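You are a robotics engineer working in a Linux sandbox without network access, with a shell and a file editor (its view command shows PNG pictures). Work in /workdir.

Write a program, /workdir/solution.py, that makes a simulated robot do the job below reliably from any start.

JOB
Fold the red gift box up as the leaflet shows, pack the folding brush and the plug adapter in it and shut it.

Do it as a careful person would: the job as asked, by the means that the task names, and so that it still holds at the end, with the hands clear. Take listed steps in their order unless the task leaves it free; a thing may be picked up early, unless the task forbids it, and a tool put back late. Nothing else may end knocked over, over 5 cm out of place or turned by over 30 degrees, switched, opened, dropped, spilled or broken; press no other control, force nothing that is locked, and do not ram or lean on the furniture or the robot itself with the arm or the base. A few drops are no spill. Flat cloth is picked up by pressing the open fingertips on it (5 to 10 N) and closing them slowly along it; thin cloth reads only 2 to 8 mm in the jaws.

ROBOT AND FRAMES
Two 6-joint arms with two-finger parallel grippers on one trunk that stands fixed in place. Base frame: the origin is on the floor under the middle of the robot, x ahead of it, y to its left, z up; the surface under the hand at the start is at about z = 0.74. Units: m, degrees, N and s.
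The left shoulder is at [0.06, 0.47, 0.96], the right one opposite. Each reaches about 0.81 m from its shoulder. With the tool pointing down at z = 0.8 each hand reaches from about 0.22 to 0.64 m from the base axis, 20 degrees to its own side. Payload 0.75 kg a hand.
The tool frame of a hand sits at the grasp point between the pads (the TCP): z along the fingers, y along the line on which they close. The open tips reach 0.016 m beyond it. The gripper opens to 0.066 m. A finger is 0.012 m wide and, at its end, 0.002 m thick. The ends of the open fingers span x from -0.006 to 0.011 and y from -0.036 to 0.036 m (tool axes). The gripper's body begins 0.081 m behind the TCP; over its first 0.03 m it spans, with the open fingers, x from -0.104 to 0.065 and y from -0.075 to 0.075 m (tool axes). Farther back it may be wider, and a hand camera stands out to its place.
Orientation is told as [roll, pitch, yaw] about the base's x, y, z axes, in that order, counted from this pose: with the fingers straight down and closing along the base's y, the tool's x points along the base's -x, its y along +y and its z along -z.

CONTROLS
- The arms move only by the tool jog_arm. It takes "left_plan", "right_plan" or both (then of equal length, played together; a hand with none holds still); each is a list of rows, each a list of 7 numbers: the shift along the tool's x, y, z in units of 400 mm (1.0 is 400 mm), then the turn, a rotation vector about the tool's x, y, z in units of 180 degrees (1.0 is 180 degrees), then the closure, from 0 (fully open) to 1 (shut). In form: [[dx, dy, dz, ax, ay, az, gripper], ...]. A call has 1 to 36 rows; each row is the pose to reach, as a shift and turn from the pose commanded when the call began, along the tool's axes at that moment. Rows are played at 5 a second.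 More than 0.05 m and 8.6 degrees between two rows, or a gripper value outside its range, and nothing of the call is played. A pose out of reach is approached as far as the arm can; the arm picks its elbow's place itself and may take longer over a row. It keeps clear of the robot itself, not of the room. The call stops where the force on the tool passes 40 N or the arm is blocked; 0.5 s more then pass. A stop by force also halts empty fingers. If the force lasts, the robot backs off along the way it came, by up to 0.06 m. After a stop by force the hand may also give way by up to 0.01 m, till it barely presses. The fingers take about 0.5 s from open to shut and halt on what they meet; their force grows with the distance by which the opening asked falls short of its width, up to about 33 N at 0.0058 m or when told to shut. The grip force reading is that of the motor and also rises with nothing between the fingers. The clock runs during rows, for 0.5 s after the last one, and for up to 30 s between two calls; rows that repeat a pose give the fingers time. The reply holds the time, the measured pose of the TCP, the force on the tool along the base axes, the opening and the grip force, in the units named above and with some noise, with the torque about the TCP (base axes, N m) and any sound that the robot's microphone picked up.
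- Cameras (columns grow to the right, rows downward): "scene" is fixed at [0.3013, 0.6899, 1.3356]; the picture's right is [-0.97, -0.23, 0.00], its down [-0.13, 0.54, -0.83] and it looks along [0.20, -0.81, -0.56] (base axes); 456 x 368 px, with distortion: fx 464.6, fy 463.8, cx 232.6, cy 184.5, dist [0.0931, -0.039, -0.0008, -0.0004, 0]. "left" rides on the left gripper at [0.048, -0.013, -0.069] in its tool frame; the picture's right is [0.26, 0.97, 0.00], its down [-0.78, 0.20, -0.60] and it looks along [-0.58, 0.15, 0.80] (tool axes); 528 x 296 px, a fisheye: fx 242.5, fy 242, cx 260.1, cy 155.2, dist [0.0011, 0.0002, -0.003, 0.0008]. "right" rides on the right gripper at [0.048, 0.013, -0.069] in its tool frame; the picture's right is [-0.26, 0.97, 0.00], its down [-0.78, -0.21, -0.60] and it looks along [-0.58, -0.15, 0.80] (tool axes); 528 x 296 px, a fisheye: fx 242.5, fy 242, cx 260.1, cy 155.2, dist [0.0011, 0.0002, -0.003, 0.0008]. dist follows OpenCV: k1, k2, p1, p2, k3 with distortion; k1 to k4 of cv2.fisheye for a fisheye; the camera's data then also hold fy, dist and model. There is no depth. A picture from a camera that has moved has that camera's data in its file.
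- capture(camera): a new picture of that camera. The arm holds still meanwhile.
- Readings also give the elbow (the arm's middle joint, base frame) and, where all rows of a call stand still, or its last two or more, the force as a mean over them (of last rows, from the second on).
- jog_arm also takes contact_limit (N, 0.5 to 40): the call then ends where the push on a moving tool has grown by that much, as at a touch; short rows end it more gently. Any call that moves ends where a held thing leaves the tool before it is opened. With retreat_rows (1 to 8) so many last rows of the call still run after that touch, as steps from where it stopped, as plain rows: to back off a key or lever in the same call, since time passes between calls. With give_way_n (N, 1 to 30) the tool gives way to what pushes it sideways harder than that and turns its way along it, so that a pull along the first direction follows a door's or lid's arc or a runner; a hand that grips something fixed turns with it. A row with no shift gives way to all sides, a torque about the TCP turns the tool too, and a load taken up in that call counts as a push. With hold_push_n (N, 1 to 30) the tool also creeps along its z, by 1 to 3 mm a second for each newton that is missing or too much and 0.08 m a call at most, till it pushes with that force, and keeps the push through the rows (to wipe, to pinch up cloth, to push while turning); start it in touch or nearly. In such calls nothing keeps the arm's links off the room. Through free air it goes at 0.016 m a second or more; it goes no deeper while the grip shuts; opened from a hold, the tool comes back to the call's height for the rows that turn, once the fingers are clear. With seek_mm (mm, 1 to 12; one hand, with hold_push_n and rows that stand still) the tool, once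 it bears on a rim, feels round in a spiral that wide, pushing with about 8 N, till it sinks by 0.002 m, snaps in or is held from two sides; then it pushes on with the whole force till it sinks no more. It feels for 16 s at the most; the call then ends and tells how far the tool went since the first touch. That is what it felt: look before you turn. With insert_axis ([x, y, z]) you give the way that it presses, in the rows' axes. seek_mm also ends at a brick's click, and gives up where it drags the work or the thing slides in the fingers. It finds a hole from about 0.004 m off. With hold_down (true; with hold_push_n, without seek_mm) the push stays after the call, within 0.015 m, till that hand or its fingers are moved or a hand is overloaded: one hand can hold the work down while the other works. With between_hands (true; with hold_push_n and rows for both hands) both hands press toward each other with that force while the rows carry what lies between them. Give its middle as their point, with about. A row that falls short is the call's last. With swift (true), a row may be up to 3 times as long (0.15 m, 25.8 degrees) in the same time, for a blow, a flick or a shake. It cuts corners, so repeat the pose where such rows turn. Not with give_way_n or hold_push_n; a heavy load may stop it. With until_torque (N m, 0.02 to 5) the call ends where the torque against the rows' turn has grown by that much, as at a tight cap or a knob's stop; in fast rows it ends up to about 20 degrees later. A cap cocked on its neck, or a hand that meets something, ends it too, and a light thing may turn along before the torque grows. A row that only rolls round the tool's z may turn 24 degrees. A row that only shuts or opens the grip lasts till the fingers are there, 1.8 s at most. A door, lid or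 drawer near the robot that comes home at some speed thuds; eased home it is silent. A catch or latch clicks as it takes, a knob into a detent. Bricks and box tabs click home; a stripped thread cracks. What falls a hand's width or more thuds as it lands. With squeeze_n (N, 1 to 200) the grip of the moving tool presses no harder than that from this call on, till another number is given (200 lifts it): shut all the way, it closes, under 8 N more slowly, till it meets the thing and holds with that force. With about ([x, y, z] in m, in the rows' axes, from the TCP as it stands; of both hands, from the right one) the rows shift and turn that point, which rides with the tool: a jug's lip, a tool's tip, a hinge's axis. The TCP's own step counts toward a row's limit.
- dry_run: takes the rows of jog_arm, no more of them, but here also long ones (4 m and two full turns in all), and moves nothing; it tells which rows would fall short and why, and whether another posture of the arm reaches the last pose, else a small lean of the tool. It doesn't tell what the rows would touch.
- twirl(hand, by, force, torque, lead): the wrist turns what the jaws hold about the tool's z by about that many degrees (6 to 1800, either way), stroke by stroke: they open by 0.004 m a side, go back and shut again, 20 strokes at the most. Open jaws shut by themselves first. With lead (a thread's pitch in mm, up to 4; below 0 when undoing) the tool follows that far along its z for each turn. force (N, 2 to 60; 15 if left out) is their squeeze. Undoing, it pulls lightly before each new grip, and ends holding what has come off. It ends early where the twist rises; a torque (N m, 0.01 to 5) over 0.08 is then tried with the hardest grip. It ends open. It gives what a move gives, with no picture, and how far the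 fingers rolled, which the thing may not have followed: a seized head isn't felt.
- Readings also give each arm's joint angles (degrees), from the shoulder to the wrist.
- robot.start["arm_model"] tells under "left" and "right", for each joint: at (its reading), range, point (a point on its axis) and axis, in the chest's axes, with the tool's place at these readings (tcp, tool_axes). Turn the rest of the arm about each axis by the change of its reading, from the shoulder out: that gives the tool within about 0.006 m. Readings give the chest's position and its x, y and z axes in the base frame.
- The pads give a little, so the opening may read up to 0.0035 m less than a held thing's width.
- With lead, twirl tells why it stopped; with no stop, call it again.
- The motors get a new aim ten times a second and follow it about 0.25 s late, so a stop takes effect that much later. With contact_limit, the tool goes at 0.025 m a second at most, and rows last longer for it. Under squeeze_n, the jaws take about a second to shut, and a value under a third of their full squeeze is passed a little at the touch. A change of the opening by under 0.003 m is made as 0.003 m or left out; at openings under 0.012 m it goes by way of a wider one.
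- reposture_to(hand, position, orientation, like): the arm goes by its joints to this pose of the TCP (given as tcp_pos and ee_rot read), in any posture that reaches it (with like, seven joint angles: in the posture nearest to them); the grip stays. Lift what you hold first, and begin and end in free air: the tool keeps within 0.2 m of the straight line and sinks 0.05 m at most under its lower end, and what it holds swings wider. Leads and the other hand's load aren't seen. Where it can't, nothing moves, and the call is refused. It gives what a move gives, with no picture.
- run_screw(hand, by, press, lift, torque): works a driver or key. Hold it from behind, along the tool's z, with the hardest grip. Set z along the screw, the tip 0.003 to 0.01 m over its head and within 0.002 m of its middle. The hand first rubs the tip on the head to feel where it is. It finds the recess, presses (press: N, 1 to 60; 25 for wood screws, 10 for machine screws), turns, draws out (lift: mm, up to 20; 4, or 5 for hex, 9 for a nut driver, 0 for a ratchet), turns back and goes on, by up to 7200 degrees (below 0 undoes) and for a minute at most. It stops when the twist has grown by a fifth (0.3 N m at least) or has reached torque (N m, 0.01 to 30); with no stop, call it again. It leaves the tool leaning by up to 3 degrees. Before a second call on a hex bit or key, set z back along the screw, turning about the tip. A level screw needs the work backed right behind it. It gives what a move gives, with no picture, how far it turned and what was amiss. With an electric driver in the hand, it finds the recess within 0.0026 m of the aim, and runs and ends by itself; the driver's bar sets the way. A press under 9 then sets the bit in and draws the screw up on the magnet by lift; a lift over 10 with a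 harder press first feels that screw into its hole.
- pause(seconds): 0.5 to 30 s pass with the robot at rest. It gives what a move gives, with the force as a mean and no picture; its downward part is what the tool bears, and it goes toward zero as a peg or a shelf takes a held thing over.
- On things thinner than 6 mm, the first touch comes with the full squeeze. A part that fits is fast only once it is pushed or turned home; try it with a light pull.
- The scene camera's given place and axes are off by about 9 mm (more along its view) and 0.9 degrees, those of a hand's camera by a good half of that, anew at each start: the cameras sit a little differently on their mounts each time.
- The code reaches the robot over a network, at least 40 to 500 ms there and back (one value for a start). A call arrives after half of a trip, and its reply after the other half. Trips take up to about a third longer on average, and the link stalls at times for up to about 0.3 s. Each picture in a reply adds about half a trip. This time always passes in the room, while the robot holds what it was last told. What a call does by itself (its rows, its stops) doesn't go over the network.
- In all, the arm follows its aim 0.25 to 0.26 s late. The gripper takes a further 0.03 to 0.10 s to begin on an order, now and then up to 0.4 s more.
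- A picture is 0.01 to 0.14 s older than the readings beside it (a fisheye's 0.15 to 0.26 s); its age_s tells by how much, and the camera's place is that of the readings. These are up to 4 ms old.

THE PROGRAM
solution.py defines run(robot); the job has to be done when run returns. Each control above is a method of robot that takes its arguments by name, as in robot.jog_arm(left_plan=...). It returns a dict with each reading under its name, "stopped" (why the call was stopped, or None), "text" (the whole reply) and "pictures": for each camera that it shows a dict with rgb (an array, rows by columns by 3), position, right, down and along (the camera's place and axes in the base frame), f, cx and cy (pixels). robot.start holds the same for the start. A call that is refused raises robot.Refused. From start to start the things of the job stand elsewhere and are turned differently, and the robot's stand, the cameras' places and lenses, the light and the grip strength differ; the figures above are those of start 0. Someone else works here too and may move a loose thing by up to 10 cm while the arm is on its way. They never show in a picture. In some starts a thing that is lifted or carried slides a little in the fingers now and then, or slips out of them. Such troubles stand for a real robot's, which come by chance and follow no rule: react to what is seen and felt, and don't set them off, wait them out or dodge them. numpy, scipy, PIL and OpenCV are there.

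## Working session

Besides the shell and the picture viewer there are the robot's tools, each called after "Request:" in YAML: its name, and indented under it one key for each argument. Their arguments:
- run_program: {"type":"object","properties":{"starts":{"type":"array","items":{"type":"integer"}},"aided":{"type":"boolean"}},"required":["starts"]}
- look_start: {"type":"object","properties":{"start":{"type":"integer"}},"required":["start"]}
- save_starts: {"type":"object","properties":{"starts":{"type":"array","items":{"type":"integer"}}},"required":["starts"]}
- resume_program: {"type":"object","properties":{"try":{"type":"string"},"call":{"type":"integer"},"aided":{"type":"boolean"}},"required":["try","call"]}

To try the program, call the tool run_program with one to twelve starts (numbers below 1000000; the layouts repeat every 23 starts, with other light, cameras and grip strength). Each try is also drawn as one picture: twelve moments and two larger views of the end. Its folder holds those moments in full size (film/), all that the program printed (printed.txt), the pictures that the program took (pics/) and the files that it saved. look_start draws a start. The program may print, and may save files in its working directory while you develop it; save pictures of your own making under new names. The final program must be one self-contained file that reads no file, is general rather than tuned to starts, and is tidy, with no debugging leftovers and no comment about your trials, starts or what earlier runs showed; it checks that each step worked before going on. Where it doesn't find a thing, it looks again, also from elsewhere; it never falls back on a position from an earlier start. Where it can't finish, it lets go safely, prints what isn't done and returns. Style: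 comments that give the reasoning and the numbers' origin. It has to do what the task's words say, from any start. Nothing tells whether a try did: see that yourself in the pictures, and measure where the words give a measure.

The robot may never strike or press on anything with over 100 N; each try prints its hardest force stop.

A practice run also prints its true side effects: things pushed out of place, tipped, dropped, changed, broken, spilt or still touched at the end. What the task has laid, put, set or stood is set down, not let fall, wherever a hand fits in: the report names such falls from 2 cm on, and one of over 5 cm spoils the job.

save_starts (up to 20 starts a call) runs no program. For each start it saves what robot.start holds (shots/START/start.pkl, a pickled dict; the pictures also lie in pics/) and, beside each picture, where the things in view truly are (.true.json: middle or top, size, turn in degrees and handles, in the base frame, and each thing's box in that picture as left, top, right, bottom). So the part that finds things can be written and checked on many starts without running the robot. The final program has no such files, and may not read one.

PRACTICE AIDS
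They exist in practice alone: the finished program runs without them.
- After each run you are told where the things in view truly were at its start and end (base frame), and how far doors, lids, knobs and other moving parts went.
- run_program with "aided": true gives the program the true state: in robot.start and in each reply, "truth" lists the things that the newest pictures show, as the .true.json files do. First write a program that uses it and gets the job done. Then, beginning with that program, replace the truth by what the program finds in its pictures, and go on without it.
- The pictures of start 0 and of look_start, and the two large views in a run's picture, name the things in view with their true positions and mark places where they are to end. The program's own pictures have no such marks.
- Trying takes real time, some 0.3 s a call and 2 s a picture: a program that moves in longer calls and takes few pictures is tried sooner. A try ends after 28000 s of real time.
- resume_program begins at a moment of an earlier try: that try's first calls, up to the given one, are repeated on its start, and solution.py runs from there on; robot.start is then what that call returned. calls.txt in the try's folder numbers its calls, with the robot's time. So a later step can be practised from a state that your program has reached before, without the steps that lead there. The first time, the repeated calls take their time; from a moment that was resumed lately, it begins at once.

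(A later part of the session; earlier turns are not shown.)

Request:
run_program:
  starts: [300,301,303,305,309,311,316,317]
  aided: true

```text
start 300: the program ran to its end; ended at 1550 s after 861 calls; force stops 0; side effects: none; picture: runs/121_start300/film.png
truly, at the start (base frame, m): red gift box middle [0.361, -0.077, 0.741], turned -28.0 degrees; folding brush middle [0.572, -0.182, 0.75], turned -164.0 degrees; red gift box inside top [0.362, -0.075, 0.743], turned -28.0 degrees; plug adapter middle [0.655, 0.159, 0.751], turned -44.0 degrees; red gift box inner wall middle [0.287, -0.217, 0.741], turned to -0.0 degrees (shut 90.0, open 0.0); red gift box wall top middle [0.302, -0.189, 0.741], turned to -0.0 degrees (shut 90.0, open 0.0); red gift box right front ear middle [0.424, -0.214, 0.741], turned to -0.0 degrees (shut 90.0, open 0.0); red gift box front wall middle [0.316, -0.161, 0.741], turned to -0.0 degrees (shut 90.0, open 0.0); lamp lens middle [0.487, 0.735, 0.753], turned -90.0 degrees; heat dial middle [0.487, 0.797, 0.748], turned -50.0 degrees; air baffle middle [0.52, 0.635, 0.752], turned -90.0 degrees; medium roller middle [0.559, 0.735, 0.771], turned -90.0 degrees; red gift box right side middle [0.467, -0.132, 0.741], turned to -0.0 degrees (shut 90.0, open 0.0); small roller middle [0.487, 0.859, 0.771], turned -90.0 degrees; center button middle [0.5, 0.555, 0.749], turned -90.0 degrees; small roller middle [0.559, 0.797, 0.771], turned -90.0 degrees
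truly, at the end (base frame, m): red gift box right back ear middle [0.341, 0.124, 0.77], turned to 89.5 degrees (shut 90.0, open 0.0); red gift box right lid wing middle [0.398, 0.154, 0.777], turned to 88.2 degrees (shut 90.0, open 0.0); red gift box left back ear middle [0.35, 0.0, 0.77], turned to 89.5 degrees (shut 90.0, open 0.0); red gift box left lid wing middle [0.411, -0.021, 0.777], turned to 88.1 degrees (shut 90.0, open 0.0); red gift box right side middle [0.402, 0.158, 0.77], turned to 89.6 degrees (shut 90.0, open 0.0); red gift box lid middle [0.402, 0.066, 0.798], turned to 92.5 degrees (shut 90.0, open 0.0); red gift box left side middle [0.415, -0.025, 0.77], turned to 89.4 degrees (shut 90.0, open 0.0); red gift box back wall middle [0.341, 0.062, 0.77], turned to 87.8 degrees (shut 90.0, open 0.0); red gift box wall top middle [0.472, 0.071, 0.799], turned to 80.5 degrees (shut 90.0, open 0.0); red gift box inner wall middle [0.468, 0.071, 0.772], turned to 98.7 degrees (shut 90.0, open 0.0); red gift box front wall middle [0.475, 0.071, 0.77], turned to 89.6 degrees (shut 90.0, open 0.0); short finger middle [0.515, 0.295, 0.76], turned -90.0 degrees; long finger middle [0.515, 0.345, 0.766], turned -90.0 degrees; long finger middle [0.565, 0.295, 0.766], turned -90.0 degrees; short finger middle [0.565, 0.345, 0.76], turned -90.0 degrees; long finger middle [0.615, 0.295, 0.766], turned -90.0 degrees
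truly, parts that move: red gift box inner wall turns from 90 (shut) to 0 (open) degrees: -0 at the start, -0 to 110.2 on the way, 98.7 at the end; red gift box wall top turns from 90 (shut) to 0 (open) degrees: -0 at the start, -0.1 to 98.4 on the way, 80.5 at the end; red gift box right front ear turns from 90 (shut) to 0 (open) degrees: -0 at the start, -31.2 to 149.6 on the way, 89.6 at the end; red gift box front wall turns from 90 (shut) to 0 (open) degrees: -0 at the start, -1.2 to 90.5 on the way, 89.6 at the end; red gift box right side turns from 90 (shut) to 0 (open) degrees: -0 at the start, -0 to 149.6 on the way, 89.6 at the end; red gift box left front ear turns from 90 (shut) to 0 (open) degrees: -0 at the start, -29.6 to 149.8 on the way, 89.6 at the end; red gift box left side turns from 90 (shut) to 0 (open) degrees: -0 at the start, -0 to 149.1 on the way, 89.4 at the end; red gift box back wall turns from 90 (shut) to 0 (open) degrees: -0 at the start, -1.2 to 90.4 on the way, 87.8 at the end

start 301: the program ran to its end; ended at 1515 s after 857 calls; force stops 0; side effects: none; picture: runs/121_start301/film.png
truly, at the start (base frame, m): red gift box middle [0.346, -0.166, 0.741], turned -4.0 degrees; folding brush middle [0.568, -0.027, 0.75], turned -128.0 degrees; red gift box inside top [0.346, -0.165, 0.743], turned -4.0 degrees; plug adapter middle [0.557, -0.259, 0.751], turned 29.0 degrees; lamp lens middle [0.437, 0.635, 0.753], turned -90.0 degrees; medium roller middle [0.509, 0.634, 0.771], turned -90.0 degrees; heat dial middle [0.437, 0.696, 0.748], turned -50.0 degrees; small roller middle [0.509, 0.696, 0.771], turned -90.0 degrees; air baffle middle [0.47, 0.535, 0.752], turned -90.0 degrees; small roller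 middle [0.437, 0.759, 0.771], turned -90.0 degrees; medium roller middle [0.509, 0.759, 0.771], turned -90.0 degrees; large roller middle [0.581, 0.634, 0.771], turned -90.0 degrees; center button middle [0.45, 0.455, 0.749], turned -90.0 degrees; large roller middle [0.581, 0.696, 0.771], turned -90.0 degrees; red gift box right front ear middle [0.46, -0.266, 0.741], turned to -0.0 degrees (shut 90.0, open 0.0); small roller middle [0.581, 0.759, 0.771], turned -90.0 degrees
truly, at the end (base frame, m): red gift box right back ear middle [0.359, 0.111, 0.77], turned to 89.5 degrees (shut 90.0, open 0.0); red gift box right lid wing middle [0.417, 0.14, 0.777], turned to 88.2 degrees (shut 90.0, open 0.0); red gift box left back ear middle [0.368, -0.014, 0.77], turned to 89.5 degrees (shut 90.0, open 0.0); red gift box right side middle [0.42, 0.145, 0.77], turned to 89.6 degrees (shut 90.0, open 0.0); red gift box left lid wing middle [0.429, -0.035, 0.776], turned to 88.2 degrees (shut 90.0, open 0.0); red gift box lid middle [0.42, 0.053, 0.798], turned to 92.6 degrees (shut 90.0, open 0.0); red gift box left side middle [0.433, -0.038, 0.77], turned to 89.7 degrees (shut 90.0, open 0.0); red gift box back wall middle [0.359, 0.048, 0.77], turned to 88.3 degrees (shut 90.0, open 0.0); short finger middle [0.465, 0.195, 0.76], turned -90.0 degrees; long finger middle [0.465, 0.245, 0.766], turned -90.0 degrees; red gift box wall top middle [0.49, 0.058, 0.799], turned to 80.2 degrees (shut 90.0, open 0.0); red gift box inner wall middle [0.486, 0.057, 0.772], turned to 98.9 degrees (shut 90.0, open 0.0); long finger middle [0.515, 0.195, 0.766], turned -90.0 degrees; red gift box front wall middle [0.493, 0.058, 0.77], turned to 89.6 degrees (shut 90.0, open 0.0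); short finger middle [0.515, 0.245, 0.76], turned -90.0 degrees; long finger middle [0.565, 0.195, 0.766], turned -90.0 degrees
truly, parts that move: red gift box right front ear turns from 90 (shut) to 0 (open) degrees: -0 at the start, -27.8 to 151.2 on the way, 89.6 at the end; red gift box left front ear turns from 90 (shut) to 0 (open) degrees: -0 at the start, -32 to 148.8 on the way, 89.6 at the end; red gift box left side turns from 90 (shut) to 0 (open) degrees: -0 at the start, -0 to 149.6 on the way, 89.7 at the end; red gift box front wall turns from 90 (shut) to 0 (open) degrees: -0 at the start, -0 to 90.6 on the way, 89.6 at the end; red gift box wall top turns from 90 (shut) to 0 (open) degrees: -0 at the start, -0.1 to 98.3 on the way, 80.2 at the end; red gift box inner wall turns from 90 (shut) to 0 (open) degrees: -0 at the start, -0 to 109.5 on the way, 98.9 at the end; red gift box left lid wing turns from 90 (shut) to 0 (open) degrees: 0 at the start, 0 to 124.3 on the way, 88.2 at the end; red gift box left back ear turns from 90 (shut) to 0 (open) degrees: 0 at the start, -32.3 to 149.5 on the way, 89.5 at the end

start 303: the program ran to its end; ended at 1927 s after 866 calls; force stops 0; side effects: none; picture: runs/121_start303/film.png
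truly, at the start (base frame, m): red gift box middle [0.329, -0.018, 0.741], turned 37.0 degrees; folding brush middle [0.501, 0.196, 0.75], turned -130.0 degrees; red gift box inside top [0.328, -0.016, 0.743], turned 37.0 degrees; plug adapter middle [0.566, -0.065, 0.751], turned 23.0 degrees; red gift box right lid wing middle [0.301, 0.198, 0.741], turned to 0.0 degrees (shut 90.0, open 0.0); red gift box right back ear middle [0.368, 0.129, 0.741], turned to 0.0 degrees (shut 90.0, open 0.0); red gift box lid middle [0.217, 0.13, 0.741], turned to -0.0 degrees (shut 90.0, open 0.0); red gift box back wall middle [0.271, 0.058, 0.741], turned to -0.0 degrees (shut 90.0, open 0.0); red gift box lid flap middle [0.165, 0.198, 0.741], turned to -0.0 degrees (shut 90.0, open 0.0); red gift box right side middle [0.424, 0.055, 0.741], turned to -0.0 degrees (shut 90.0, open 0.0); red gift box left lid wing middle [0.129, 0.067, 0.741], turned to 0.0 degrees (shut 90.0, open 0.0); short finger middle [0.515, 0.295, 0.76], turned -90.0 degrees; red gift box left back ear middle [0.177, -0.017, 0.741], turned to 0.0 degrees (shut 90.0, open 0.0); long finger middle [0.515, 0.345, 0.766], turned -90.0 degrees; red gift box right front ear middle [0.48, -0.019, 0.741], turned to -0.0 degrees (shut 90.0, open 0.0); long finger middle [0.565, 0.295, 0.766], turned -90.0 degrees
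truly, at the end (base frame, m): red gift box right back ear middle [0.359, 0.125, 0.77], turned to 89.5 degrees (shut 90.0, open 0.0); red gift box left lid wing middle [0.407, -0.029, 0.776], turned to 88.2 degrees (shut 90.0, open 0.0); red gift box left back ear middle [0.35, 0.0, 0.77], turned to 89.5 degrees (shut 90.0, open 0.0); red gift box right lid wing middle [0.419, 0.146, 0.776], turned to 88.2 degrees (shut 90.0, open 0.0); red gift box left side middle [0.411, -0.034, 0.77], turned to 89.5 degrees (shut 90.0, open 0.0); red gift box lid middle [0.411, 0.058, 0.797], turned to 93.5 degrees (shut 90.0, open 0.0); red gift box right side middle [0.424, 0.149, 0.77], turned to 89.5 degrees (shut 90.0, open 0.0); red gift box back wall middle [0.35, 0.063, 0.77], turned to 87.9 degrees (shut 90.0, open 0.0); red gift box wall top middle [0.481, 0.054, 0.799], turned to 80.5 degrees (shut 90.0, open 0.0); red gift box inner wall middle [0.477, 0.054, 0.772], turned to 98.7 degrees (shut 90.0, open 0.0); red gift box front wall middle [0.484, 0.053, 0.77], turned to 89.6 degrees (shut 90.0, open 0.0); short finger middle [0.515, 0.295, 0.76], turned -90.0 degrees; long finger middle [0.515, 0.345, 0.766], turned -90.0 degrees; long finger middle [0.565, 0.295, 0.766], turned -90.0 degrees; short finger middle [0.565, 0.345, 0.76], turned -90.0 degrees; long finger middle [0.615, 0.295, 0.766], turned -90.0 degrees
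truly, parts that move: red gift box right lid wing turns from 90 (shut) to 0 (open) degrees: 0 at the start, 0 to 124.5 on the way, 88.2 at the end; red gift box right back ear turns from 90 (shut) to 0 (open) degrees: 0 at the start, -38.4 to 148.1 on the way, 89.5 at the end; red gift box lid turns from 90 (shut) to 0 (open) degrees: -0 at the start, -1.9 to 93.5 on the way, 93.5 at the end; red gift box back wall turns from 90 (shut) to 0 (open) degrees: -0 at the start, -1.2 to 90.4 on the way, 87.9 at the end; red gift box lid flap turns from 90 (shut) to 0 (open) degrees: -0 at the start, -5.5 to 116.8 on the way, 86.4 at the end; red gift box right side turns from 90 (shut) to 0 (open) degrees: -0 at the start, -0 to 151.4 on the way, 89.5 at the end; red gift box left lid wing turns from 90 (shut) to 0 (open) degrees: 0 at the start, 0 to 124.4 on the way, 88.2 at the end; red gift box left back ear turns from 90 (shut) to 0 (open) degrees: 0 at the start, -28.3 to 148.1 on the way, 89.5 at the end

start 305: the program ran to its end; ended at 1708 s after 938 calls; force stops 0; side effects: none; picture: runs/121_start305/film.png
truly, at the start (base frame, m): red gift box middle [0.349, -0.022, 0.741], turned -34.0 degrees; folding brush middle [0.651, 0.102, 0.75], turned 150.0 degrees; red gift box inside top [0.35, -0.021, 0.743], turned -34.0 degrees; plug adapter middle [0.617, -0.127, 0.751], turned -10.0 degrees; red gift box left back ear middle [0.302, 0.122, 0.741], turned to 0.0 degrees (shut 90.0, open 0.0); red gift box left lid wing middle [0.366, 0.194, 0.741], turned to 0.0 degrees (shut 90.0, open 0.0); red gift box back wall middle [0.403, 0.056, 0.741], turned to -0.0 degrees (shut 90.0, open 0.0); red gift box left side middle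 [0.25, 0.045, 0.741], turned to -0.0 degrees (shut 90.0, open 0.0); red gift box lid middle [0.453, 0.131, 0.741], turned to -0.0 degrees (shut 90.0, open 0.0); red gift box right front ear middle [0.396, -0.167, 0.741], turned to -0.0 degrees (shut 90.0, open 0.0); red gift box lid flap middle [0.501, 0.201, 0.741], turned to -0.0 degrees (shut 90.0, open 0.0); red gift box inner wall middle [0.26, -0.153, 0.741], turned to -0.0 degrees (shut 90.0, open 0.0); red gift box wall top middle [0.277, -0.128, 0.741], turned to -0.0 degrees (shut 90.0, open 0.0); red gift box front wall middle [0.295, -0.101, 0.741], turned to -0.0 degrees (shut 90.0, open 0.0); red gift box left front ear middle [0.198, -0.031, 0.741], turned to -0.0 degrees (shut 90.0, open 0.0); red gift box right side middle [0.448, -0.09, 0.741], turned to -0.0 degrees (shut 90.0, open 0.0)
truly, at the end (base frame, m): red gift box right back ear middle [0.346, 0.108, 0.77], turned to 89.5 degrees (shut 90.0, open 0.0); red gift box right lid wing middle [0.406, 0.133, 0.776], turned to 88.2 degrees (shut 90.0, open 0.0); red gift box left back ear middle [0.345, -0.017, 0.77], turned to 89.5 degrees (shut 90.0, open 0.0); red gift box left lid wing middle [0.405, -0.043, 0.776], turned to 88.2 degrees (shut 90.0, open 0.0); red gift box right side middle [0.41, 0.137, 0.77], turned to 89.4 degrees (shut 90.0, open 0.0); red gift box lid middle [0.403, 0.045, 0.797], turned to 92.6 degrees (shut 90.0, open 0.0); red gift box left side middle [0.408, -0.047, 0.77], turned to 89.4 degrees (shut 90.0, open 0.0); red gift box back wall middle [0.342, 0.045, 0.77], turned to 88.4 degrees (shut 90.0, open 0.0); red gift box wall top middle [0.473, 0.044, 0.799], turned to 81.6 degrees (shut 90.0, open 0.0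); red gift box inner wall middle [0.469, 0.044, 0.771], turned to 97.6 degrees (shut 90.0, open 0.0); red gift box front wall middle [0.476, 0.044, 0.77], turned to 89.6 degrees (shut 90.0, open 0.0); short finger middle [0.515, 0.295, 0.76], turned -90.0 degrees; long finger middle [0.515, 0.345, 0.766], turned -90.0 degrees; long finger middle [0.565, 0.295, 0.766], turned -90.0 degrees; short finger middle [0.565, 0.345, 0.76], turned -90.0 degrees; long finger middle [0.615, 0.295, 0.766], turned -90.0 degrees
truly, parts that move: red gift box left back ear turns from 90 (shut) to 0 (open) degrees: 0 at the start, -34.3 to 150 on the way, 89.5 at the end; red gift box left lid wing turns from 90 (shut) to 0 (open) degrees: 0 at the start, 0 to 132.3 on the way, 88.2 at the end; red gift box back wall turns from 90 (shut) to 0 (open) degrees: -0 at the start, -1.7 to 90.4 on the way, 88.4 at the end; red gift box left side turns from 90 (shut) to 0 (open) degrees: -0 at the start, -0 to 150.3 on the way, 89.4 at the end; red gift box lid turns from 90 (shut) to 0 (open) degrees: -0 at the start, -0.8 to 92.6 on the way, 92.6 at the end; red gift box right front ear turns from 90 (shut) to 0 (open) degrees: -0 at the start, -34.4 to 150.3 on the way, 89.6 at the end; red gift box lid flap turns from 90 (shut) to 0 (open) degrees: -0 at the start, -5.7 to 134.2 on the way, 87.3 at the end; red gift box inner wall turns from 90 (shut) to 0 (open) degrees: -0 at the start, -0 to 107.9 on the way, 97.6 at the end

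start 309: the program ran to its end; ended at 1545 s after 889 calls; force stops 0; side effects: none; picture: runs/121_start309/film.png
truly, at the start (base frame, m): red gift box middle [0.38, -0.289, 0.741], turned -18.0 degrees; folding brush middle [0.582, 0.061, 0.75], turned 111.0 degrees; red gift box inside top [0.38, -0.287, 0.743], turned -18.0 degrees; plug adapter middle [0.607, -0.234, 0.751], turned -154.0 degrees; lamp lens middle [0.437, 0.585, 0.753], turned -90.0 degrees; medium roller middle [0.509, 0.584, 0.771], turned -90.0 degrees; small roller middle [0.509, 0.646, 0.771], turned -90.0 degrees; small roller middle [0.437, 0.709, 0.771], turned -90.0 degrees; heat dial middle [0.437, 0.646, 0.748], turned -50.0 degrees; medium roller middle [0.509, 0.709, 0.771], turned -90.0 degrees; air baffle middle [0.47, 0.485, 0.752], turned -90.0 degrees; large roller middle [0.581, 0.584, 0.771], turned -90.0 degrees; large roller middle [0.581, 0.646, 0.771], turned -90.0 degrees; red gift box wall top middle [0.34, -0.409, 0.741], turned to -0.0 degrees (shut 90.0, open 0.0); red gift box front wall middle [0.35, -0.379, 0.741], turned to -0.0 degrees (shut 90.0, open 0.0); red gift box inner wall middle [0.33, -0.439, 0.741], turned to -0.0 degrees (shut 90.0, open 0.0)
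truly, at the end (base frame, m): red gift box right back ear middle [0.302, 0.093, 0.77], turned to 89.5 degrees (shut 90.0, open 0.0); red gift box right lid wing middle [0.36, 0.121, 0.777], turned to 88.1 degrees (shut 90.0, open 0.0); red gift box right side middle [0.364, 0.125, 0.77], turned to 89.4 degrees (shut 90.0, open 0.0); red gift box left back ear middle [0.308, -0.032, 0.77], turned to 89.6 degrees (shut 90.0, open 0.0); red gift box left lid wing middle [0.368, -0.054, 0.777], turned to 88.1 degrees (shut 90.0, open 0.0); red gift box lid middle [0.361, 0.033, 0.798], turned to 92.9 degrees (shut 90.0, open 0.0); red gift box left side middle [0.373, -0.058, 0.77], turned to 89.4 degrees (shut 90.0, open 0.0); red gift box back wall middle [0.301, 0.03, 0.77], turned to 87.8 degrees (shut 90.0, open 0.0); red gift box wall top middle [0.432, 0.037, 0.799], turned to 82.1 degrees (shut 90.0, open 0.0); red gift box inner wall middle [0.428, 0.037, 0.771], turned to 97.1 degrees (shut 90.0, open 0.0); long finger middle [0.465, 0.195, 0.766], turned -90.0 degrees; red gift box front wall middle [0.435, 0.037, 0.77], turned to 89.6 degrees (shut 90.0, open 0.0); short finger middle [0.465, 0.145, 0.76], turned -90.0 degrees; long finger middle [0.515, 0.145, 0.766], turned -90.0 degrees; short finger middle [0.515, 0.195, 0.76], turned -90.0 degrees; long finger middle [0.565, 0.145, 0.766], turned -90.0 degrees
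truly, parts that move: red gift box wall top turns from 90 (shut) to 0 (open) degrees: -0 at the start, -0 to 98.3 on the way, 82.1 at the end; red gift box front wall turns from 90 (shut) to 0 (open) degrees: -0 at the start, -0 to 90.5 on the way, 89.6 at the end; red gift box inner wall turns from 90 (shut) to 0 (open) degrees: -0 at the start, -0 to 107.2 on the way, 97.1 at the end; red gift box left front ear turns from 90 (shut) to 0 (open) degrees: -0 at the start, -28.1 to 149.9 on the way, 89.6 at the end; red gift box left side turns from 90 (shut) to 0 (open) degrees: -0 at the start, -0 to 148.6 on the way, 89.4 at the end; red gift box left back ear turns from 90 (shut) to 0 (open) degrees: 0 at the start, -28.4 to 149.6 on the way, 89.6 at the end; red gift box left lid wing turns from 90 (shut) to 0 (open) degrees: 0 at the start, 0 to 124.9 on the way, 88.1 at the end; red gift box lid turns from 90 (shut) to 0 (open) degrees: -0 at the start, -1 to 92.9 on the way, 92.9 at the end

start 311: the program ran to its end; ended at 1721 s after 887 calls; force stops 0; side effects: none; picture: runs/121_start311/film.png
truly, at the start (base frame, m): red gift box middle [0.303, -0.046, 0.741], turned 10.0 degrees; folding brush middle [0.555, 0.018, 0.75], turned -65.0 degrees; red gift box inside top [0.303, -0.044, 0.743], turned 10.0 degrees; plug adapter middle [0.511, -0.109, 0.751], turned 166.0 degrees; lamp lens middle [0.437, 0.685, 0.753], turned -90.0 degrees; small roller middle [0.437, 0.809, 0.771], turned -90.0 degrees; heat dial middle [0.437, 0.747, 0.748], turned -50.0 degrees; medium roller middle [0.509, 0.685, 0.771], turned -90.0 degrees; small roller middle [0.509, 0.747, 0.771], turned -90.0 degrees; air baffle middle [0.47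, 0.585, 0.752], turned -90.0 degrees; medium roller middle [0.509, 0.809, 0.771], turned -90.0 degrees; red gift box wall top middle [0.325, -0.171, 0.741], turned to -0.0 degrees (shut 90.0, open 0.0); red gift box inner wall middle [0.33, -0.202, 0.741], turned to -0.0 degrees (shut 90.0, open 0.0); red gift box front wall middle [0.319, -0.14, 0.741], turned to -0.0 degrees (shut 90.0, open 0.0); large roller middle [0.581, 0.685, 0.771], turned -90.0 degrees; center button middle [0.45, 0.505, 0.749], turned -90.0 degrees
truly, at the end (base frame, m): red gift box right back ear middle [0.339, 0.12, 0.77], turned to 89.5 degrees (shut 90.0, open 0.0); red gift box right lid wing middle [0.398, 0.146, 0.777], turned to 88.1 degrees (shut 90.0, open 0.0); red gift box left back ear middle [0.34, -0.004, 0.77], turned to 89.5 degrees (shut 90.0, open 0.0); red gift box left lid wing middle [0.399, -0.029, 0.777], turned to 88.1 degrees (shut 90.0, open 0.0); red gift box right side middle [0.402, 0.15, 0.77], turned to 89.4 degrees (shut 90.0, open 0.0); red gift box lid middle [0.396, 0.059, 0.798], turned to 92.9 degrees (shut 90.0, open 0.0); red gift box left side middle [0.404, -0.033, 0.77], turned to 89.4 degrees (shut 90.0, open 0.0); red gift box back wall middle [0.335, 0.058, 0.77], turned to 87.8 degrees (shut 90.0, open 0.0); red gift box wall top middle [0.466, 0.059, 0.799], turned to 82.1 degrees (shut 90.0, open 0.0); short finger middle [0.465, 0.245, 0.76], turned -90.0 degrees; red gift box inner wall middle [0.462, 0.059, 0.771], turned to 97.1 degrees (shut 90.0, open 0.0); red gift box front wall middle [0.47, 0.059, 0.77], turned to 89.6 degrees (shut 90.0, open 0.0); long finger middle [0.465, 0.295, 0.766], turned -90.0 degrees; long finger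 middle [0.515, 0.245, 0.766], turned -90.0 degrees; short finger middle [0.515, 0.295, 0.76], turned -90.0 degrees; long finger middle [0.565, 0.245, 0.766], turned -90.0 degrees
truly, parts that move: red gift box wall top turns from 90 (shut) to 0 (open) degrees: -0 at the start, -0.1 to 98.4 on the way, 82.1 at the end; red gift box inner wall turns from 90 (shut) to 0 (open) degrees: -0 at the start, -0 to 108.9 on the way, 97.1 at the end; red gift box front wall turns from 90 (shut) to 0 (open) degrees: -0 at the start, -0.1 to 90.5 on the way, 89.6 at the end; red gift box left front ear turns from 90 (shut) to 0 (open) degrees: -0 at the start, -38.3 to 149.2 on the way, 89.6 at the end; red gift box left side turns from 90 (shut) to 0 (open) degrees: -0 at the start, -0 to 151.3 on the way, 89.4 at the end; red gift box left back ear turns from 90 (shut) to 0 (open) degrees: 0 at the start, -38.6 to 149.5 on the way, 89.5 at the end; red gift box back wall turns from 90 (shut) to 0 (open) degrees: -0 at the start, -1.1 to 90.4 on the way, 87.8 at the end; red gift box lid turns from 90 (shut) to 0 (open) degrees: -0 at the start, -0.8 to 92.9 on the way, 92.9 at the end

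start 316: the program ran to its end; ended at 1637 s after 877 calls; force stops 0; side effects: none; picture: runs/121_start316/film.png
truly, at the start (base frame, m): red gift box middle [0.411, 0.047, 0.741], turned 20.0 degrees; folding brush middle [0.616, 0.161, 0.75], turned 63.0 degrees; red gift box inside top [0.411, 0.048, 0.743], turned 20.0 degrees; plug adapter middle [0.62, -0.147, 0.751], turned -102.0 degrees; red gift box back wall middle [0.379, 0.136, 0.741], turned to -0.0 degrees (shut 90.0, open 0.0); red gift box left back ear middle [0.267, 0.093, 0.741], turned to 0.0 degrees (shut 90.0, open 0.0); red gift box lid middle [0.348, 0.221, 0.741], turned to -0.0 degrees (shut 90.0, open 0.0); red gift box left lid wing middle [0.245, 0.187, 0.741], turned to 0.0 degrees (shut 90.0, open 0.0); red gift box left side middle [0.298, 0.006, 0.741], turned to -0.0 degrees (shut 90.0, open 0.0); red gift box left front ear middle [0.33, -0.081, 0.741], turned to -0.0 degrees (shut 90.0, open 0.0); red gift box right back ear middle [0.492, 0.175, 0.741], turned to 0.0 degrees (shut 90.0, open 0.0); red gift box lid flap middle [0.319, 0.301, 0.741], turned to -0.0 degrees (shut 90.0, open 0.0); red gift box right lid wing middle [0.449, 0.261, 0.741], turned to 0.0 degrees (shut 90.0, open 0.0); red gift box inner wall middle [0.465, -0.102, 0.741], turned to -0.0 degrees (shut 90.0, open 0.0); red gift box wall top middle [0.455, -0.073, 0.741], turned to -0.0 degrees (shut 90.0, open 0.0); red gift box right side middle [0.524, 0.088, 0.741], turned to -0.0 degrees (shut 90.0, open 0.0)
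truly, at the end (base frame, m): red gift box right back ear middle [0.339, 0.14, 0.77], turned to 89.5 degrees (shut 90.0, open 0.0); red gift box right lid wing middle [0.399, 0.162, 0.776], turned to 88.2 degrees (shut 90.0, open 0.0); red gift box left lid wing middle [0.391, -0.013, 0.776], turned to 88.2 degrees (shut 90.0, open 0.0); red gift box left back ear middle [0.333, 0.015, 0.77], turned to 89.5 degrees (shut 90.0, open 0.0); red gift box lid middle [0.392, 0.075, 0.797], turned to 93.2 degrees (shut 90.0, open 0.0); red gift box left side middle [0.395, -0.017, 0.77], turned to 89.5 degrees (shut 90.0, open 0.0); red gift box right side middle [0.403, 0.166, 0.77], turned to 89.4 degrees (shut 90.0, open 0.0); red gift box back wall middle [0.331, 0.077, 0.77], turned to 87.8 degrees (shut 90.0, open 0.0); red gift box wall top middle [0.463, 0.071, 0.799], turned to 81.5 degrees (shut 90.0, open 0.0); red gift box inner wall middle [0.459, 0.072, 0.771], turned to 97.7 degrees (shut 90.0, open 0.0); red gift box front wall middle [0.466, 0.071, 0.77], turned to 89.6 degrees (shut 90.0, open 0.0); short finger middle [0.515, 0.295, 0.76], turned -90.0 degrees; long finger middle [0.515, 0.345, 0.766], turned -90.0 degrees; long finger middle [0.565, 0.295, 0.766], turned -90.0 degrees; short finger middle [0.565, 0.345, 0.76], turned -90.0 degrees; long finger middle [0.615, 0.295, 0.766], turned -90.0 degrees
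truly, parts that move: red gift box back wall turns from 90 (shut) to 0 (open) degrees: -0 at the start, -1.1 to 90.4 on the way, 87.8 at the end; red gift box left back ear turns from 90 (shut) to 0 (open) degrees: 0 at the start, -29.3 to 148.9 on the way, 89.5 at the end; red gift box lid turns from 90 (shut) to 0 (open) degrees: -0 at the start, -1.4 to 93.2 on the way, 93.2 at the end; red gift box left lid wing turns from 90 (shut) to 0 (open) degrees: 0 at the start, 0 to 125.7 on the way, 88.2 at the end; red gift box left side turns from 90 (shut) to 0 (open) degrees: -0 at the start, -0 to 148.9 on the way, 89.5 at the end; red gift box left front ear turns from 90 (shut) to 0 (open) degrees: -0 at the start, -29 to 149.7 on the way, 89.6 at the end; red gift box right back ear turns from 90 (shut) to 0 (open) degrees: 0 at the start, -25.1 to 148.4 on the way, 89.5 at the end; red gift box lid flap turns from 90 (shut) to 0 (open) degrees: -0 at the start, -5 to 112.3 on the way, 86.6 at the end

start 317: the program ran to its end; ended at 1618 s after 871 calls; force stops 0; side effects: none; picture: runs/121_start317/film.png
truly, at the start (base frame, m): red gift box middle [0.351, -0.144, 0.741], turned 21.0 degrees; folding brush middle [0.553, 0.026, 0.75], turned 32.0 degrees; red gift box inside top [0.35, -0.142, 0.743], turned 21.0 degrees; plug adapter middle [0.57, -0.083, 0.751], turned -131.0 degrees; small roller middle [0.437, 0.709, 0.771], turned -90.0 degrees; heat dial middle [0.437, 0.646, 0.748], turned -50.0 degrees; small roller middle [0.509, 0.646, 0.771], turned -90.0 degrees; lamp lens middle [0.437, 0.585, 0.753], turned -90.0 degrees; medium roller middle [0.509, 0.709, 0.771], turned -90.0 degrees; medium roller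 middle [0.509, 0.584, 0.771], turned -90.0 degrees; red gift box inner wall middle [0.408, -0.291, 0.741], turned to -0.0 degrees (shut 90.0, open 0.0); red gift box wall top middle [0.397, -0.262, 0.741], turned to -0.0 degrees (shut 90.0, open 0.0); pin tub middle [0.427, 0.792, 0.757], turned -90.0 degrees; red gift box front wall middle [0.385, -0.232, 0.741], turned to -0.0 degrees (shut 90.0, open 0.0); red gift box left front ear middle [0.272, -0.273, 0.741], turned to -0.0 degrees (shut 90.0, open 0.0); large roller middle [0.581, 0.646, 0.771], turned -90.0 degrees
truly, at the end (base frame, m): red gift box right back ear middle [0.318, 0.101, 0.77], turned to 89.5 degrees (shut 90.0, open 0.0); red gift box right lid wing middle [0.379, 0.125, 0.777], turned to 88.1 degrees (shut 90.0, open 0.0); red gift box left lid wing middle [0.373, -0.051, 0.777], turned to 88.1 degrees (shut 90.0, open 0.0); red gift box left back ear middle [0.314, -0.024, 0.77], turned to 89.5 degrees (shut 90.0, open 0.0); red gift box right side middle [0.383, 0.129, 0.77], turned to 89.4 degrees (shut 90.0, open 0.0); red gift box left side middle [0.377, -0.055, 0.77], turned to 89.3 degrees (shut 90.0, open 0.0); red gift box lid middle [0.373, 0.037, 0.798], turned to 91.7 degrees (shut 90.0, open 0.0); red gift box back wall middle [0.312, 0.039, 0.77], turned to 88.4 degrees (shut 90.0, open 0.0); red gift box wall top middle [0.443, 0.035, 0.799], turned to 81.7 degrees (shut 90.0, open 0.0); long finger middle [0.465, 0.195, 0.766], turned -90.0 degrees; short finger middle [0.465, 0.145, 0.76], turned -90.0 degrees; red gift box inner wall middle [0.439, 0.035, 0.771], turned to 97.5 degrees (shut 90.0, open 0.0); red gift box front wall middle [0.446, 0.035, 0.77], turned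 to 89.6 degrees (shut 90.0, open 0.0); long finger middle [0.515, 0.145, 0.766], turned -90.0 degrees; short finger middle [0.515, 0.195, 0.76], turned -90.0 degrees; long finger middle [0.565, 0.145, 0.766], turned -90.0 degrees
truly, parts that move: red gift box inner wall turns from 90 (shut) to 0 (open) degrees: -0 at the start, -0 to 109.6 on the way, 97.5 at the end; red gift box wall top turns from 90 (shut) to 0 (open) degrees: -0 at the start, -0 to 98.4 on the way, 81.7 at the end; red gift box front wall turns from 90 (shut) to 0 (open) degrees: -0 at the start, -0 to 90.5 on the way, 89.6 at the end; red gift box left front ear turns from 90 (shut) to 0 (open) degrees: -0 at the start, -27.8 to 149.8 on the way, 89.6 at the end; red gift box left side turns from 90 (shut) to 0 (open) degrees: -0 at the start, -0 to 148.3 on the way, 89.3 at the end; red gift box left back ear turns from 90 (shut) to 0 (open) degrees: 0 at the start, -27.8 to 149.3 on the way, 89.5 at the end; red gift box back wall turns from 90 (shut) to 0 (open) degrees: -0 at the start, -1.1 to 90.4 on the way, 88.4 at the end; red gift box lid turns from 90 (shut) to 0 (open) degrees: -0 at the start, -1.3 to 91.7 on the way, 91.7 at the end
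```

```bash
cd /workdir; for s in 300 301 303 305 309 311 316 317; do echo "## $s"; sed -n '/== 10/,/MARK s11/p' runs/121_start$s/dev.txt | grep -E 'mode|look|FORCED|Start|glance r|Trace' | sed 's/ | err.*//' | cut -c1-110; grep -c Starting runs/121_start$s/dev.txt; done
```

```text
## 300
770 look 0.002 0.002 (387 71 79.2) back=45 lid=16 flap=47 RW=73 LW=73
792  glance r 0.032 0.4 2.9 -0.2  err 2 1 -0.5 flap-4
FORCED ABORT
Starting the step over: forced.
806 look 0.026 0.026 0.019 0.019 0.019 0.000 0.000 (405 63 89.7) back=50 lid=34 flap=41 RW=73 LW=73
828  glance r 0.026 5.7 0.7 -0.0  err 2 -0 -0.3 flap-9
851 look 0.000 0.000 0.000 (411 66 93.8) back=93 lid=83 flap=94 RW=90 LW=89
2
## 301
754 look 0.007 0.007 (387 51 79.6) back=41 lid=15 flap=47 RW=73 LW=64
776  glance r 0.047 -1.9 1.6 0.3  err -4 -3 0.0 flap-5 LW+4
FORCED ABORT
Starting the step over: forced.
790 look 0.055 0.055 0.039 0.039 0.039 0.004 0.004 (414 46 91.4) back=48 lid=33 flap=68 RFE=76 RW=73 LFE=77 LW
812  glance r 0.038 5.4 0.6 0.6  err -5 -4 0.9 flap+18 RFE-14 RBE-4
835 look 0.002 0.002 0.002 (423 49 93.9) back=91 lid=83 flap=97 RFE=76 RW=90 LFE=77 LW=89
2
## 303
775 look 0.003 0.003 (381 70 79.7) back=41 lid=18 flap=48 RW=63 LW=75
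797  glance r 0.055 10.3 -2.4 -2.7  err -7 -1 0.9 RFE-4
FORCED ABORT
Starting the step over: forced.
810 look 0.070 0.070 0.053 0.053 0.053 0.004 0.004 (408 58 84.2) back=48 lid=37 flap=48 RFE=79 RW=63 LFE=81 LW
832  glance r 0.054 1.4 -0.7 0.9  err -7 -1 1.3 LW+4 RFE-10
855 look 0.000 0.000 0.000 (411 58 86.6) back=90 lid=83 flap=108 RFE=79 RW=90 LFE=80 LW=92
1
## 305
826  glance r 0.000 -0.1 2.1 -0.3 
836 look 0.006 0.006 (370 37 50.2) back=42 lid=13 flap=42 RW=74 LW=70
848 look 0.006 0.006 (389 51 79.1) back=42 lid=13 flap=42 RW=74 LW=70
870  glance r 0.050 4.1 1.2 0.1  err 4 2 0.4 
FORCED ABORT
Starting the step over: forced.
883 look 0.031 0.031 0.053 0.031 0.031 0.002 0.002 (404 40 86.7) back=53 lid=31 flap=34 RBE=59 RW=74 LW=70
905  glance r 0.045 5.7 1.0 -0.2  err 4 1 0.1 RBE-31 flap-4 front-4
928 look 0.001 0.001 0.001 (413 45 89.8) back=91 lid=85 flap=93 RBE=79 RW=90 LW=90
2
## 309
762 look 0.006 0.006 (372 33 59.5) back=40 lid=17 flap=53 RW=70 LW=69
765  glance r 0.000 1.2 -1.4 -0.1 
776 look 0.004 0.004 (369 12 89.2) back=40 lid=17 flap=53 RW=70 LW=69
798  glance r 0.030 -2.7 0.7 0.6  err 7 -0 -0.3 RFE-4
FORCED ABORT
Starting the step over: forced.
818 look 0.005 0.005 0.005 (375 23 97.3) back=47 lid=34 flap=92 RW=54 LW=89
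834 look 0.005 0.005 (369 30 90.9) back=46 lid=34 flap=92 RW=54 LW=89
856  glance r 0.027 5.4 -0.1 -0.3  err 8 -0 -0.2 flap+34 RFE-4 RBE-4
878 look 0.005 0.005 0.005 (376 34 92.6) back=87 lid=89 flap=92 RW=90 LW=90
2
## 311
766  glance r 0.000 0.0 0.0 0.2 
778 look 0.006 0.006 (363 31 58.7) back=39 lid=17 flap=36 RBE=82 RW=74 LW=69
790 look 0.006 0.006 (385 51 79.2) back=40 lid=15 flap=37 RBE=82 RW=64 LW=69
812  glance r 0.043 -1.4 -3.8 -0.3  err -8 -4 -0.2 back-4 flap-7 RBE-7 lid+4
FORCED ABORT
Starting the step over: forced.
832 look 0.057 0.057 0.018 0.018 0.018 0.003 0.003 (387 57 89.5) back=50 lid=33 flap=39 RBE=82 RW=72 LW=62
854  glance r 0.029 5.9 0.1 -1.1  err -8 2 0.1 flap-4 RBE-8
877 look 0.004 0.004 0.004 (396 61 90.7) back=90 lid=84 flap=91 RW=90 LW=89
1
## 316
769  glance r 0.000 2.9 0.0 -0.1 
780 look 0.000 0.000 (387 69 79.4) back=45 lid=13 flap=54 RW=68 LW=72
802  glance r 0.047 10.2 -2.2 -1.9  err 6 -2 -0.3 lid-5
FORCED ABORT
Starting the step over: forced.
822 look 0.020 0.020 0.031 0.020 0.020 0.002 0.002 (401 72 85.3) back=49 lid=36 flap=53 RW=68 LW=72
844  glance r 0.037 3.9 -0.6 -0.1  err 6 -2 0.1 
867 look 0.000 0.000 0.000 (406 74 87.1) back=89 lid=85 flap=94 RW=90 LW=89
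5
## 317
773 look 0.008 0.008 (369 30 79.0) back=41 lid=19 flap=53 RW=69 LW=71
795  glance r 0.034 -1.9 -0.0 1.0  err -1 -2 0.3 
FORCED ABORT
Starting the step over: forced.
816 look 0.006 0.006 0.006 (375 33 86.5) back=47 lid=36 flap=66 RW=90 LW=63
838  glance r 0.032 3.2 -1.1 0.2  err -1 -2 0.1 flap+10
861 look 0.004 0.004 0.004 (379 36 88.3) back=91 lid=85 flap=92 RW=90 LW=90
2
```

```bash
cd /workdir; for s in 300 301 305 309 316 317; do echo "## $s"; grep -E -B2 -A1 'Starting' runs/121_start$s/dev.txt | grep -v -E 'FORCED|forced|tips|^--' | cut -c1-150 | head -16; done
```

```text
## 300
   find plug 0.71 [648.8 150.9]
   find plug 0.69 [601.5 220.7]
Starting the step over: the plug adapter is not where it was.
700 look 0.001 0.001 (347 -6 -19.3) back=40 lid=4 flap=51 RW=73 LW=72 | err 2 1 -0.0 lid+4
## 301
835 station L 150
839  glance l 0.001 0.0 0.0 0.0 
Starting the step over: the box is not where it was.
## 305
   find fold 0.84 [670.9  94.1]
   find fold 0.33 [674.6 102.3]
Starting the step over: the folding brush is not where it was.
734 look 0.002 0.002 (330 -0 -19.4) back=41 lid=3 flap=43 RW=74 LW=71 | err 4 2 -0.0 
## 309
    687 NOTE stopped in row 6 (right hand): the held thing left the tool; the commanded pose is now the measured one
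Starting the step over: the arm was stopped: stopped in row 6 (right hand): the held thing left the tool; the commanded pose is now the measured one.
694 look 0.004 0.004 (293 31 -0.3) back=39 lid=5 flap=55 RW=70 LS=94 LW=71 | err 7 1 -0.1 lid+4 LS+5 RFE-4
## 316
640 station R 
   find plug 0.61 [ 609.7 -150.5]
Starting the step over: the plug adapter is not where it was.
651 look 0.000 0.000 (407 -14 0.2) back=39 lid=5 flap=52 RW=68 LW=72 | err 6 -1 -0.3 RW-5 LS-5 lid+5
659 station R 
   find plug 0.49 [ 615.6 -158.4]
Starting the step over: the plug adapter is not where it was.
670 look 0.000 0.000 (407 -13 0.2) back=39 lid=5 flap=52 RW=67 LW=72 | err 6 -0 -0.3 RW-5 LS-5 lid+5
678 station R 
   find plug 0.22 [ 648.5 -216.6]
Starting the step over: the plug adapter is not where it was.
689 look 0.000 0.000 (407 -14 0.2) back=39 lid=5 flap=52 RW=67 LW=72 | err 6 -1 -0.3 RW-5 LS-5 lid+5
697 station R 
   find plug 0.55 [ 554.3 -243.2]
Starting the step over: the plug adapter is not where it was.
708 look 0.000 0.000 (407 -14 0.2) back=39 lid=5 flap=52 RW=67 LW=72 | err 6 -1 -0.3 RW-5 LS-4 lid+5
## 317
696 station R 
   find plug 0.54 [ 520.  -140.1]
Starting the step over: the plug adapter is not where it was.
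705 look 0.007 0.007 (308 22 1.7) back=39 lid=6 flap=53 RW=71 LW=71 | err -0 -0 -0.1 lid+5 back-4 RFE-4
```

```bash
cd /workdir; export OMP_NUM_THREADS=1 OPENBLAS_NUM_THREADS=1; seq 1000 1047 | timeout 560 xargs -P2 -n1 python3 mc2.py > m1.txt 2>&1; wc -l m1.txt; grep -c ' ok ' m1.txt; grep -E 'FAIL|\{' m1.txt | cut -c1-300; grep -o '|10.*' m1.txt | sed 's/[0-9,-]\+)/)/g' | sort | uniq -c
```

```text
48 m1.txt
48
     20 |10()()L|11L
     22 |10()L|11L
      1 |10D2()()L|11L
      5 |10p()L|11L
```

```bash
cd /workdir; sed -n '/== 8/,/MARK s9/p' runs/121_start316/dev.txt | cut -c1-120; sed -n '/^def pack_item/,$p' src/pack.py; sed -n '/^def find_again/,/^def /p;/^def close_look/,/^def /p' src/pack.py; grep -n '^def \|^class ' src/pack.py src/items.py
```

```text
== 8 pack the brush and the adapter
   find fold 0.73 [618.5 163.2]
   find fold 0.75 [621.5 158.8]
605   grip l off 1,0,-3 tips 203.8,175.7,3.6 241.5,164.2,12.0 F 7,-3,4 gap 40.3 (401 -13 0.4) back=42 flap=55 RW=72 LW~7
   find fold 0.70 [591. 184.]
611 station L 
   find fold 0.74 [593.9 183.1]
618   grip l off 0,-1,-2 tips 180.4,207.0,2.8 209.2,181.0,6.9 F 3,-2,3 gap 39.0 (401 -13 0.4) back=42 flap=55 RW=72 LW~7
   find fold 0.74 [406.2  24.8]
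632 look 0.000 0.000 (407 -14 0.3) back=39 lid=5 flap=52 RW=68 LW=72 | err 6 -1 -0.2 RW-4 LS-6 lid+5
   find plug 0.28 [ 597.  -229.6]
   find plug 0.58 [ 616.9 -146.3]
640 station R 
   find plug 0.61 [ 609.7 -150.5]
Starting the step over: the plug adapter is not where it was.
651 look 0.000 0.000 (407 -14 0.2) back=39 lid=5 flap=52 RW=68 LW=72 | err 6 -1 -0.3 RW-5 LS-5 lid+5
   find plug 0.32 [ 599.7 -230.6]
   find plug 0.58 [ 616.8 -146.6]
659 station R 
   find plug 0.49 [ 615.6 -158.4]
Starting the step over: the plug adapter is not where it was.
670 look 0.000 0.000 (407 -13 0.2) back=39 lid=5 flap=52 RW=67 LW=72 | err 6 -0 -0.3 RW-5 LS-5 lid+5
   find plug 0.31 [ 599.5 -230.4]
   find plug 0.59 [ 617.3 -146.1]
678 station R 
   find plug 0.22 [ 648.5 -216.6]
Starting the step over: the plug adapter is not where it was.
689 look 0.000 0.000 (407 -14 0.2) back=39 lid=5 flap=52 RW=67 LW=72 | err 6 -1 -0.3 RW-5 LS-5 lid+5
   find plug 0.45 [ 612.1 -158.9]
   find plug 0.59 [ 616.6 -146.6]
697 station R 
   find plug 0.55 [ 554.3 -243.2]
Starting the step over: the plug adapter is not where it was.
708 look 0.000 0.000 (407 -14 0.2) back=39 lid=5 flap=52 RW=67 LW=72 | err 6 -1 -0.3 RW-5 LS-4 lid+5
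   find plug 0.36 [ 602.  -142.1]
   find plug 0.57 [ 616.8 -146.6]
716 station R 
   find plug 0.48 [ 612.5 -158. ]
722   grip r off 2,2,0 tips 214.7,-152.1,6.5 223.0,-116.3,6.8 F 8,5,4 gap 36.8 (401 -13 0.6) back=42 flap=55 RW=72 LW~73
   find fold 0.65 [405.5  25.7]
   find plug 0.35 [378.  -42.8]
   find plug 0.69 [376.8 -33.5]
743 look 0.000 0.000 (407 -13 0.2) back=39 lid=5 flap=53 RW=68 LW=72 | err 6 -0 -0.4 RW-5 LS-5 lid+5
MARK s9 743 pics 142 wall 1152 cpu 58 sim 1377
def pack_item(bench, names):
    for _ in range(4):
        item = locate(bench, KINDS[names[0]][0])
        if packed(bench, item.name):
            return
        fitting, boxed = fitting_grasps(bench, item), item.name in bench.boxed
        if ways := (repacking_ways if boxed else packing_ways)(bench, item, fitting):
            break
        if boxed:
            centre(bench, item)
        else:
            fetch(bench, item, fitting)
    else:
        raise Trouble(f"the {item.name} could not be brought within reach")
    arm, (G, poses), _ = bench.station(ways)
    unbox(bench, item)
    poses, origin = bench.box.pose @ poses, take(bench, arm, item, G, item.size[1] + 10 if boxed else 66, 5)

    def move_there():
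        bench.go(arm, move(0, 0, 20) @ arm.goal)
        bench.reach(arm, poses[0])
        if arm.gap < item.size[1] - 6:
            raise Trouble(f"the {item.name} slipped out")
        bench.go(arm, *poses[1:], hold=1)
        if arm.now[2, 3] - arm.goal[2, 3] > 0.011:
            raise Trouble(f"the {item.name} did not get down to the floor")

    carry(bench, arm, item, G, origin, poses[-1] @ inv(G), move_there, 6)
    bench.laid.add(item.name)
    bench.leave(arm, move(0, 0, 80) @ arm.goal)
    # Setting one down may have shifted the other.
    for other in ITEMS:
        if other.name == item.name or other.name in bench.boxed:
            locate(bench, other)
src/pack.py:13:def grasp(lean, roll, spin, skew=0):
src/pack.py:20:def off_table(G):
src/pack.py:24:def grasp_table(*ranges):
src/pack.py:36:def down_onto(T):
src/pack.py:40:def reachable(arm, T, grasps, things, spare, most):
src/pack.py:49:def near(T, distance):
src/pack.py:53:def lies_well(bench, name):
src/pack.py:62:def packed(bench, name):
src/pack.py:67:def unbox(bench, item):
src/pack.py:73:def locate(bench, item):
src/pack.py:94:def close_in(bench, arm, item, G, gap):
src/pack.py:112:def take(bench, arm, item, G, gap, askew):
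src/pack.py:122:def carry(bench, arm, item, G, origin, goal, move_there, play):
src/pack.py:141:def with_box(bench, things):
src/pack.py:145:def low_distance(points):
src/pack.py:150:def plan_slide(bench, item, things, wanted, grasps=FAR_GRASPS, turns=range(-80, 81, 20)):
src/pack.py:170:def slide(bench, item, arm, G, path):
src/pack.py:178:def drag(bench, item, arm, G, path):
src/pack.py:187:def make_room(bench, options, stops):
src/pack.py:213:def fits_in(bench, item):
src/pack.py:221:def fitting_grasps(bench, item):
src/pack.py:232:def presses_on(item, tilts, places=(0,)):
src/pack.py:238:def clear_box_of(bench, item, arm, G, path):
src/pack.py:250:def fetch(bench, item, fitting):
src/pack.py:266:def packing_ways(bench, item, fitting):
src/pack.py:281:def repacking_ways(bench, item, fitting):
src/pack.py:288:def centre(bench, item):
src/pack.py:301:def pack_item(bench, names):
src/items.py:13:def tealness(view):
src/items.py:17:def paleness(view):
src/items.py:22:def face_probes(middle, u, v, sign, share=0.8):
src/items.py:30:def probe_table(*groups):
src/items.py:36:def adapter(size, prongs, printed):
src/items.py:60:def item_points(item, T):
src/items.py:67:def nearness(view, points):
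src/items.py:72:def item_scores(item, views, images, T, width):
src/items.py:88:def likely_poses(item, views, images, allowed):
src/items.py:112:def find_item(item, views, allowed):
```

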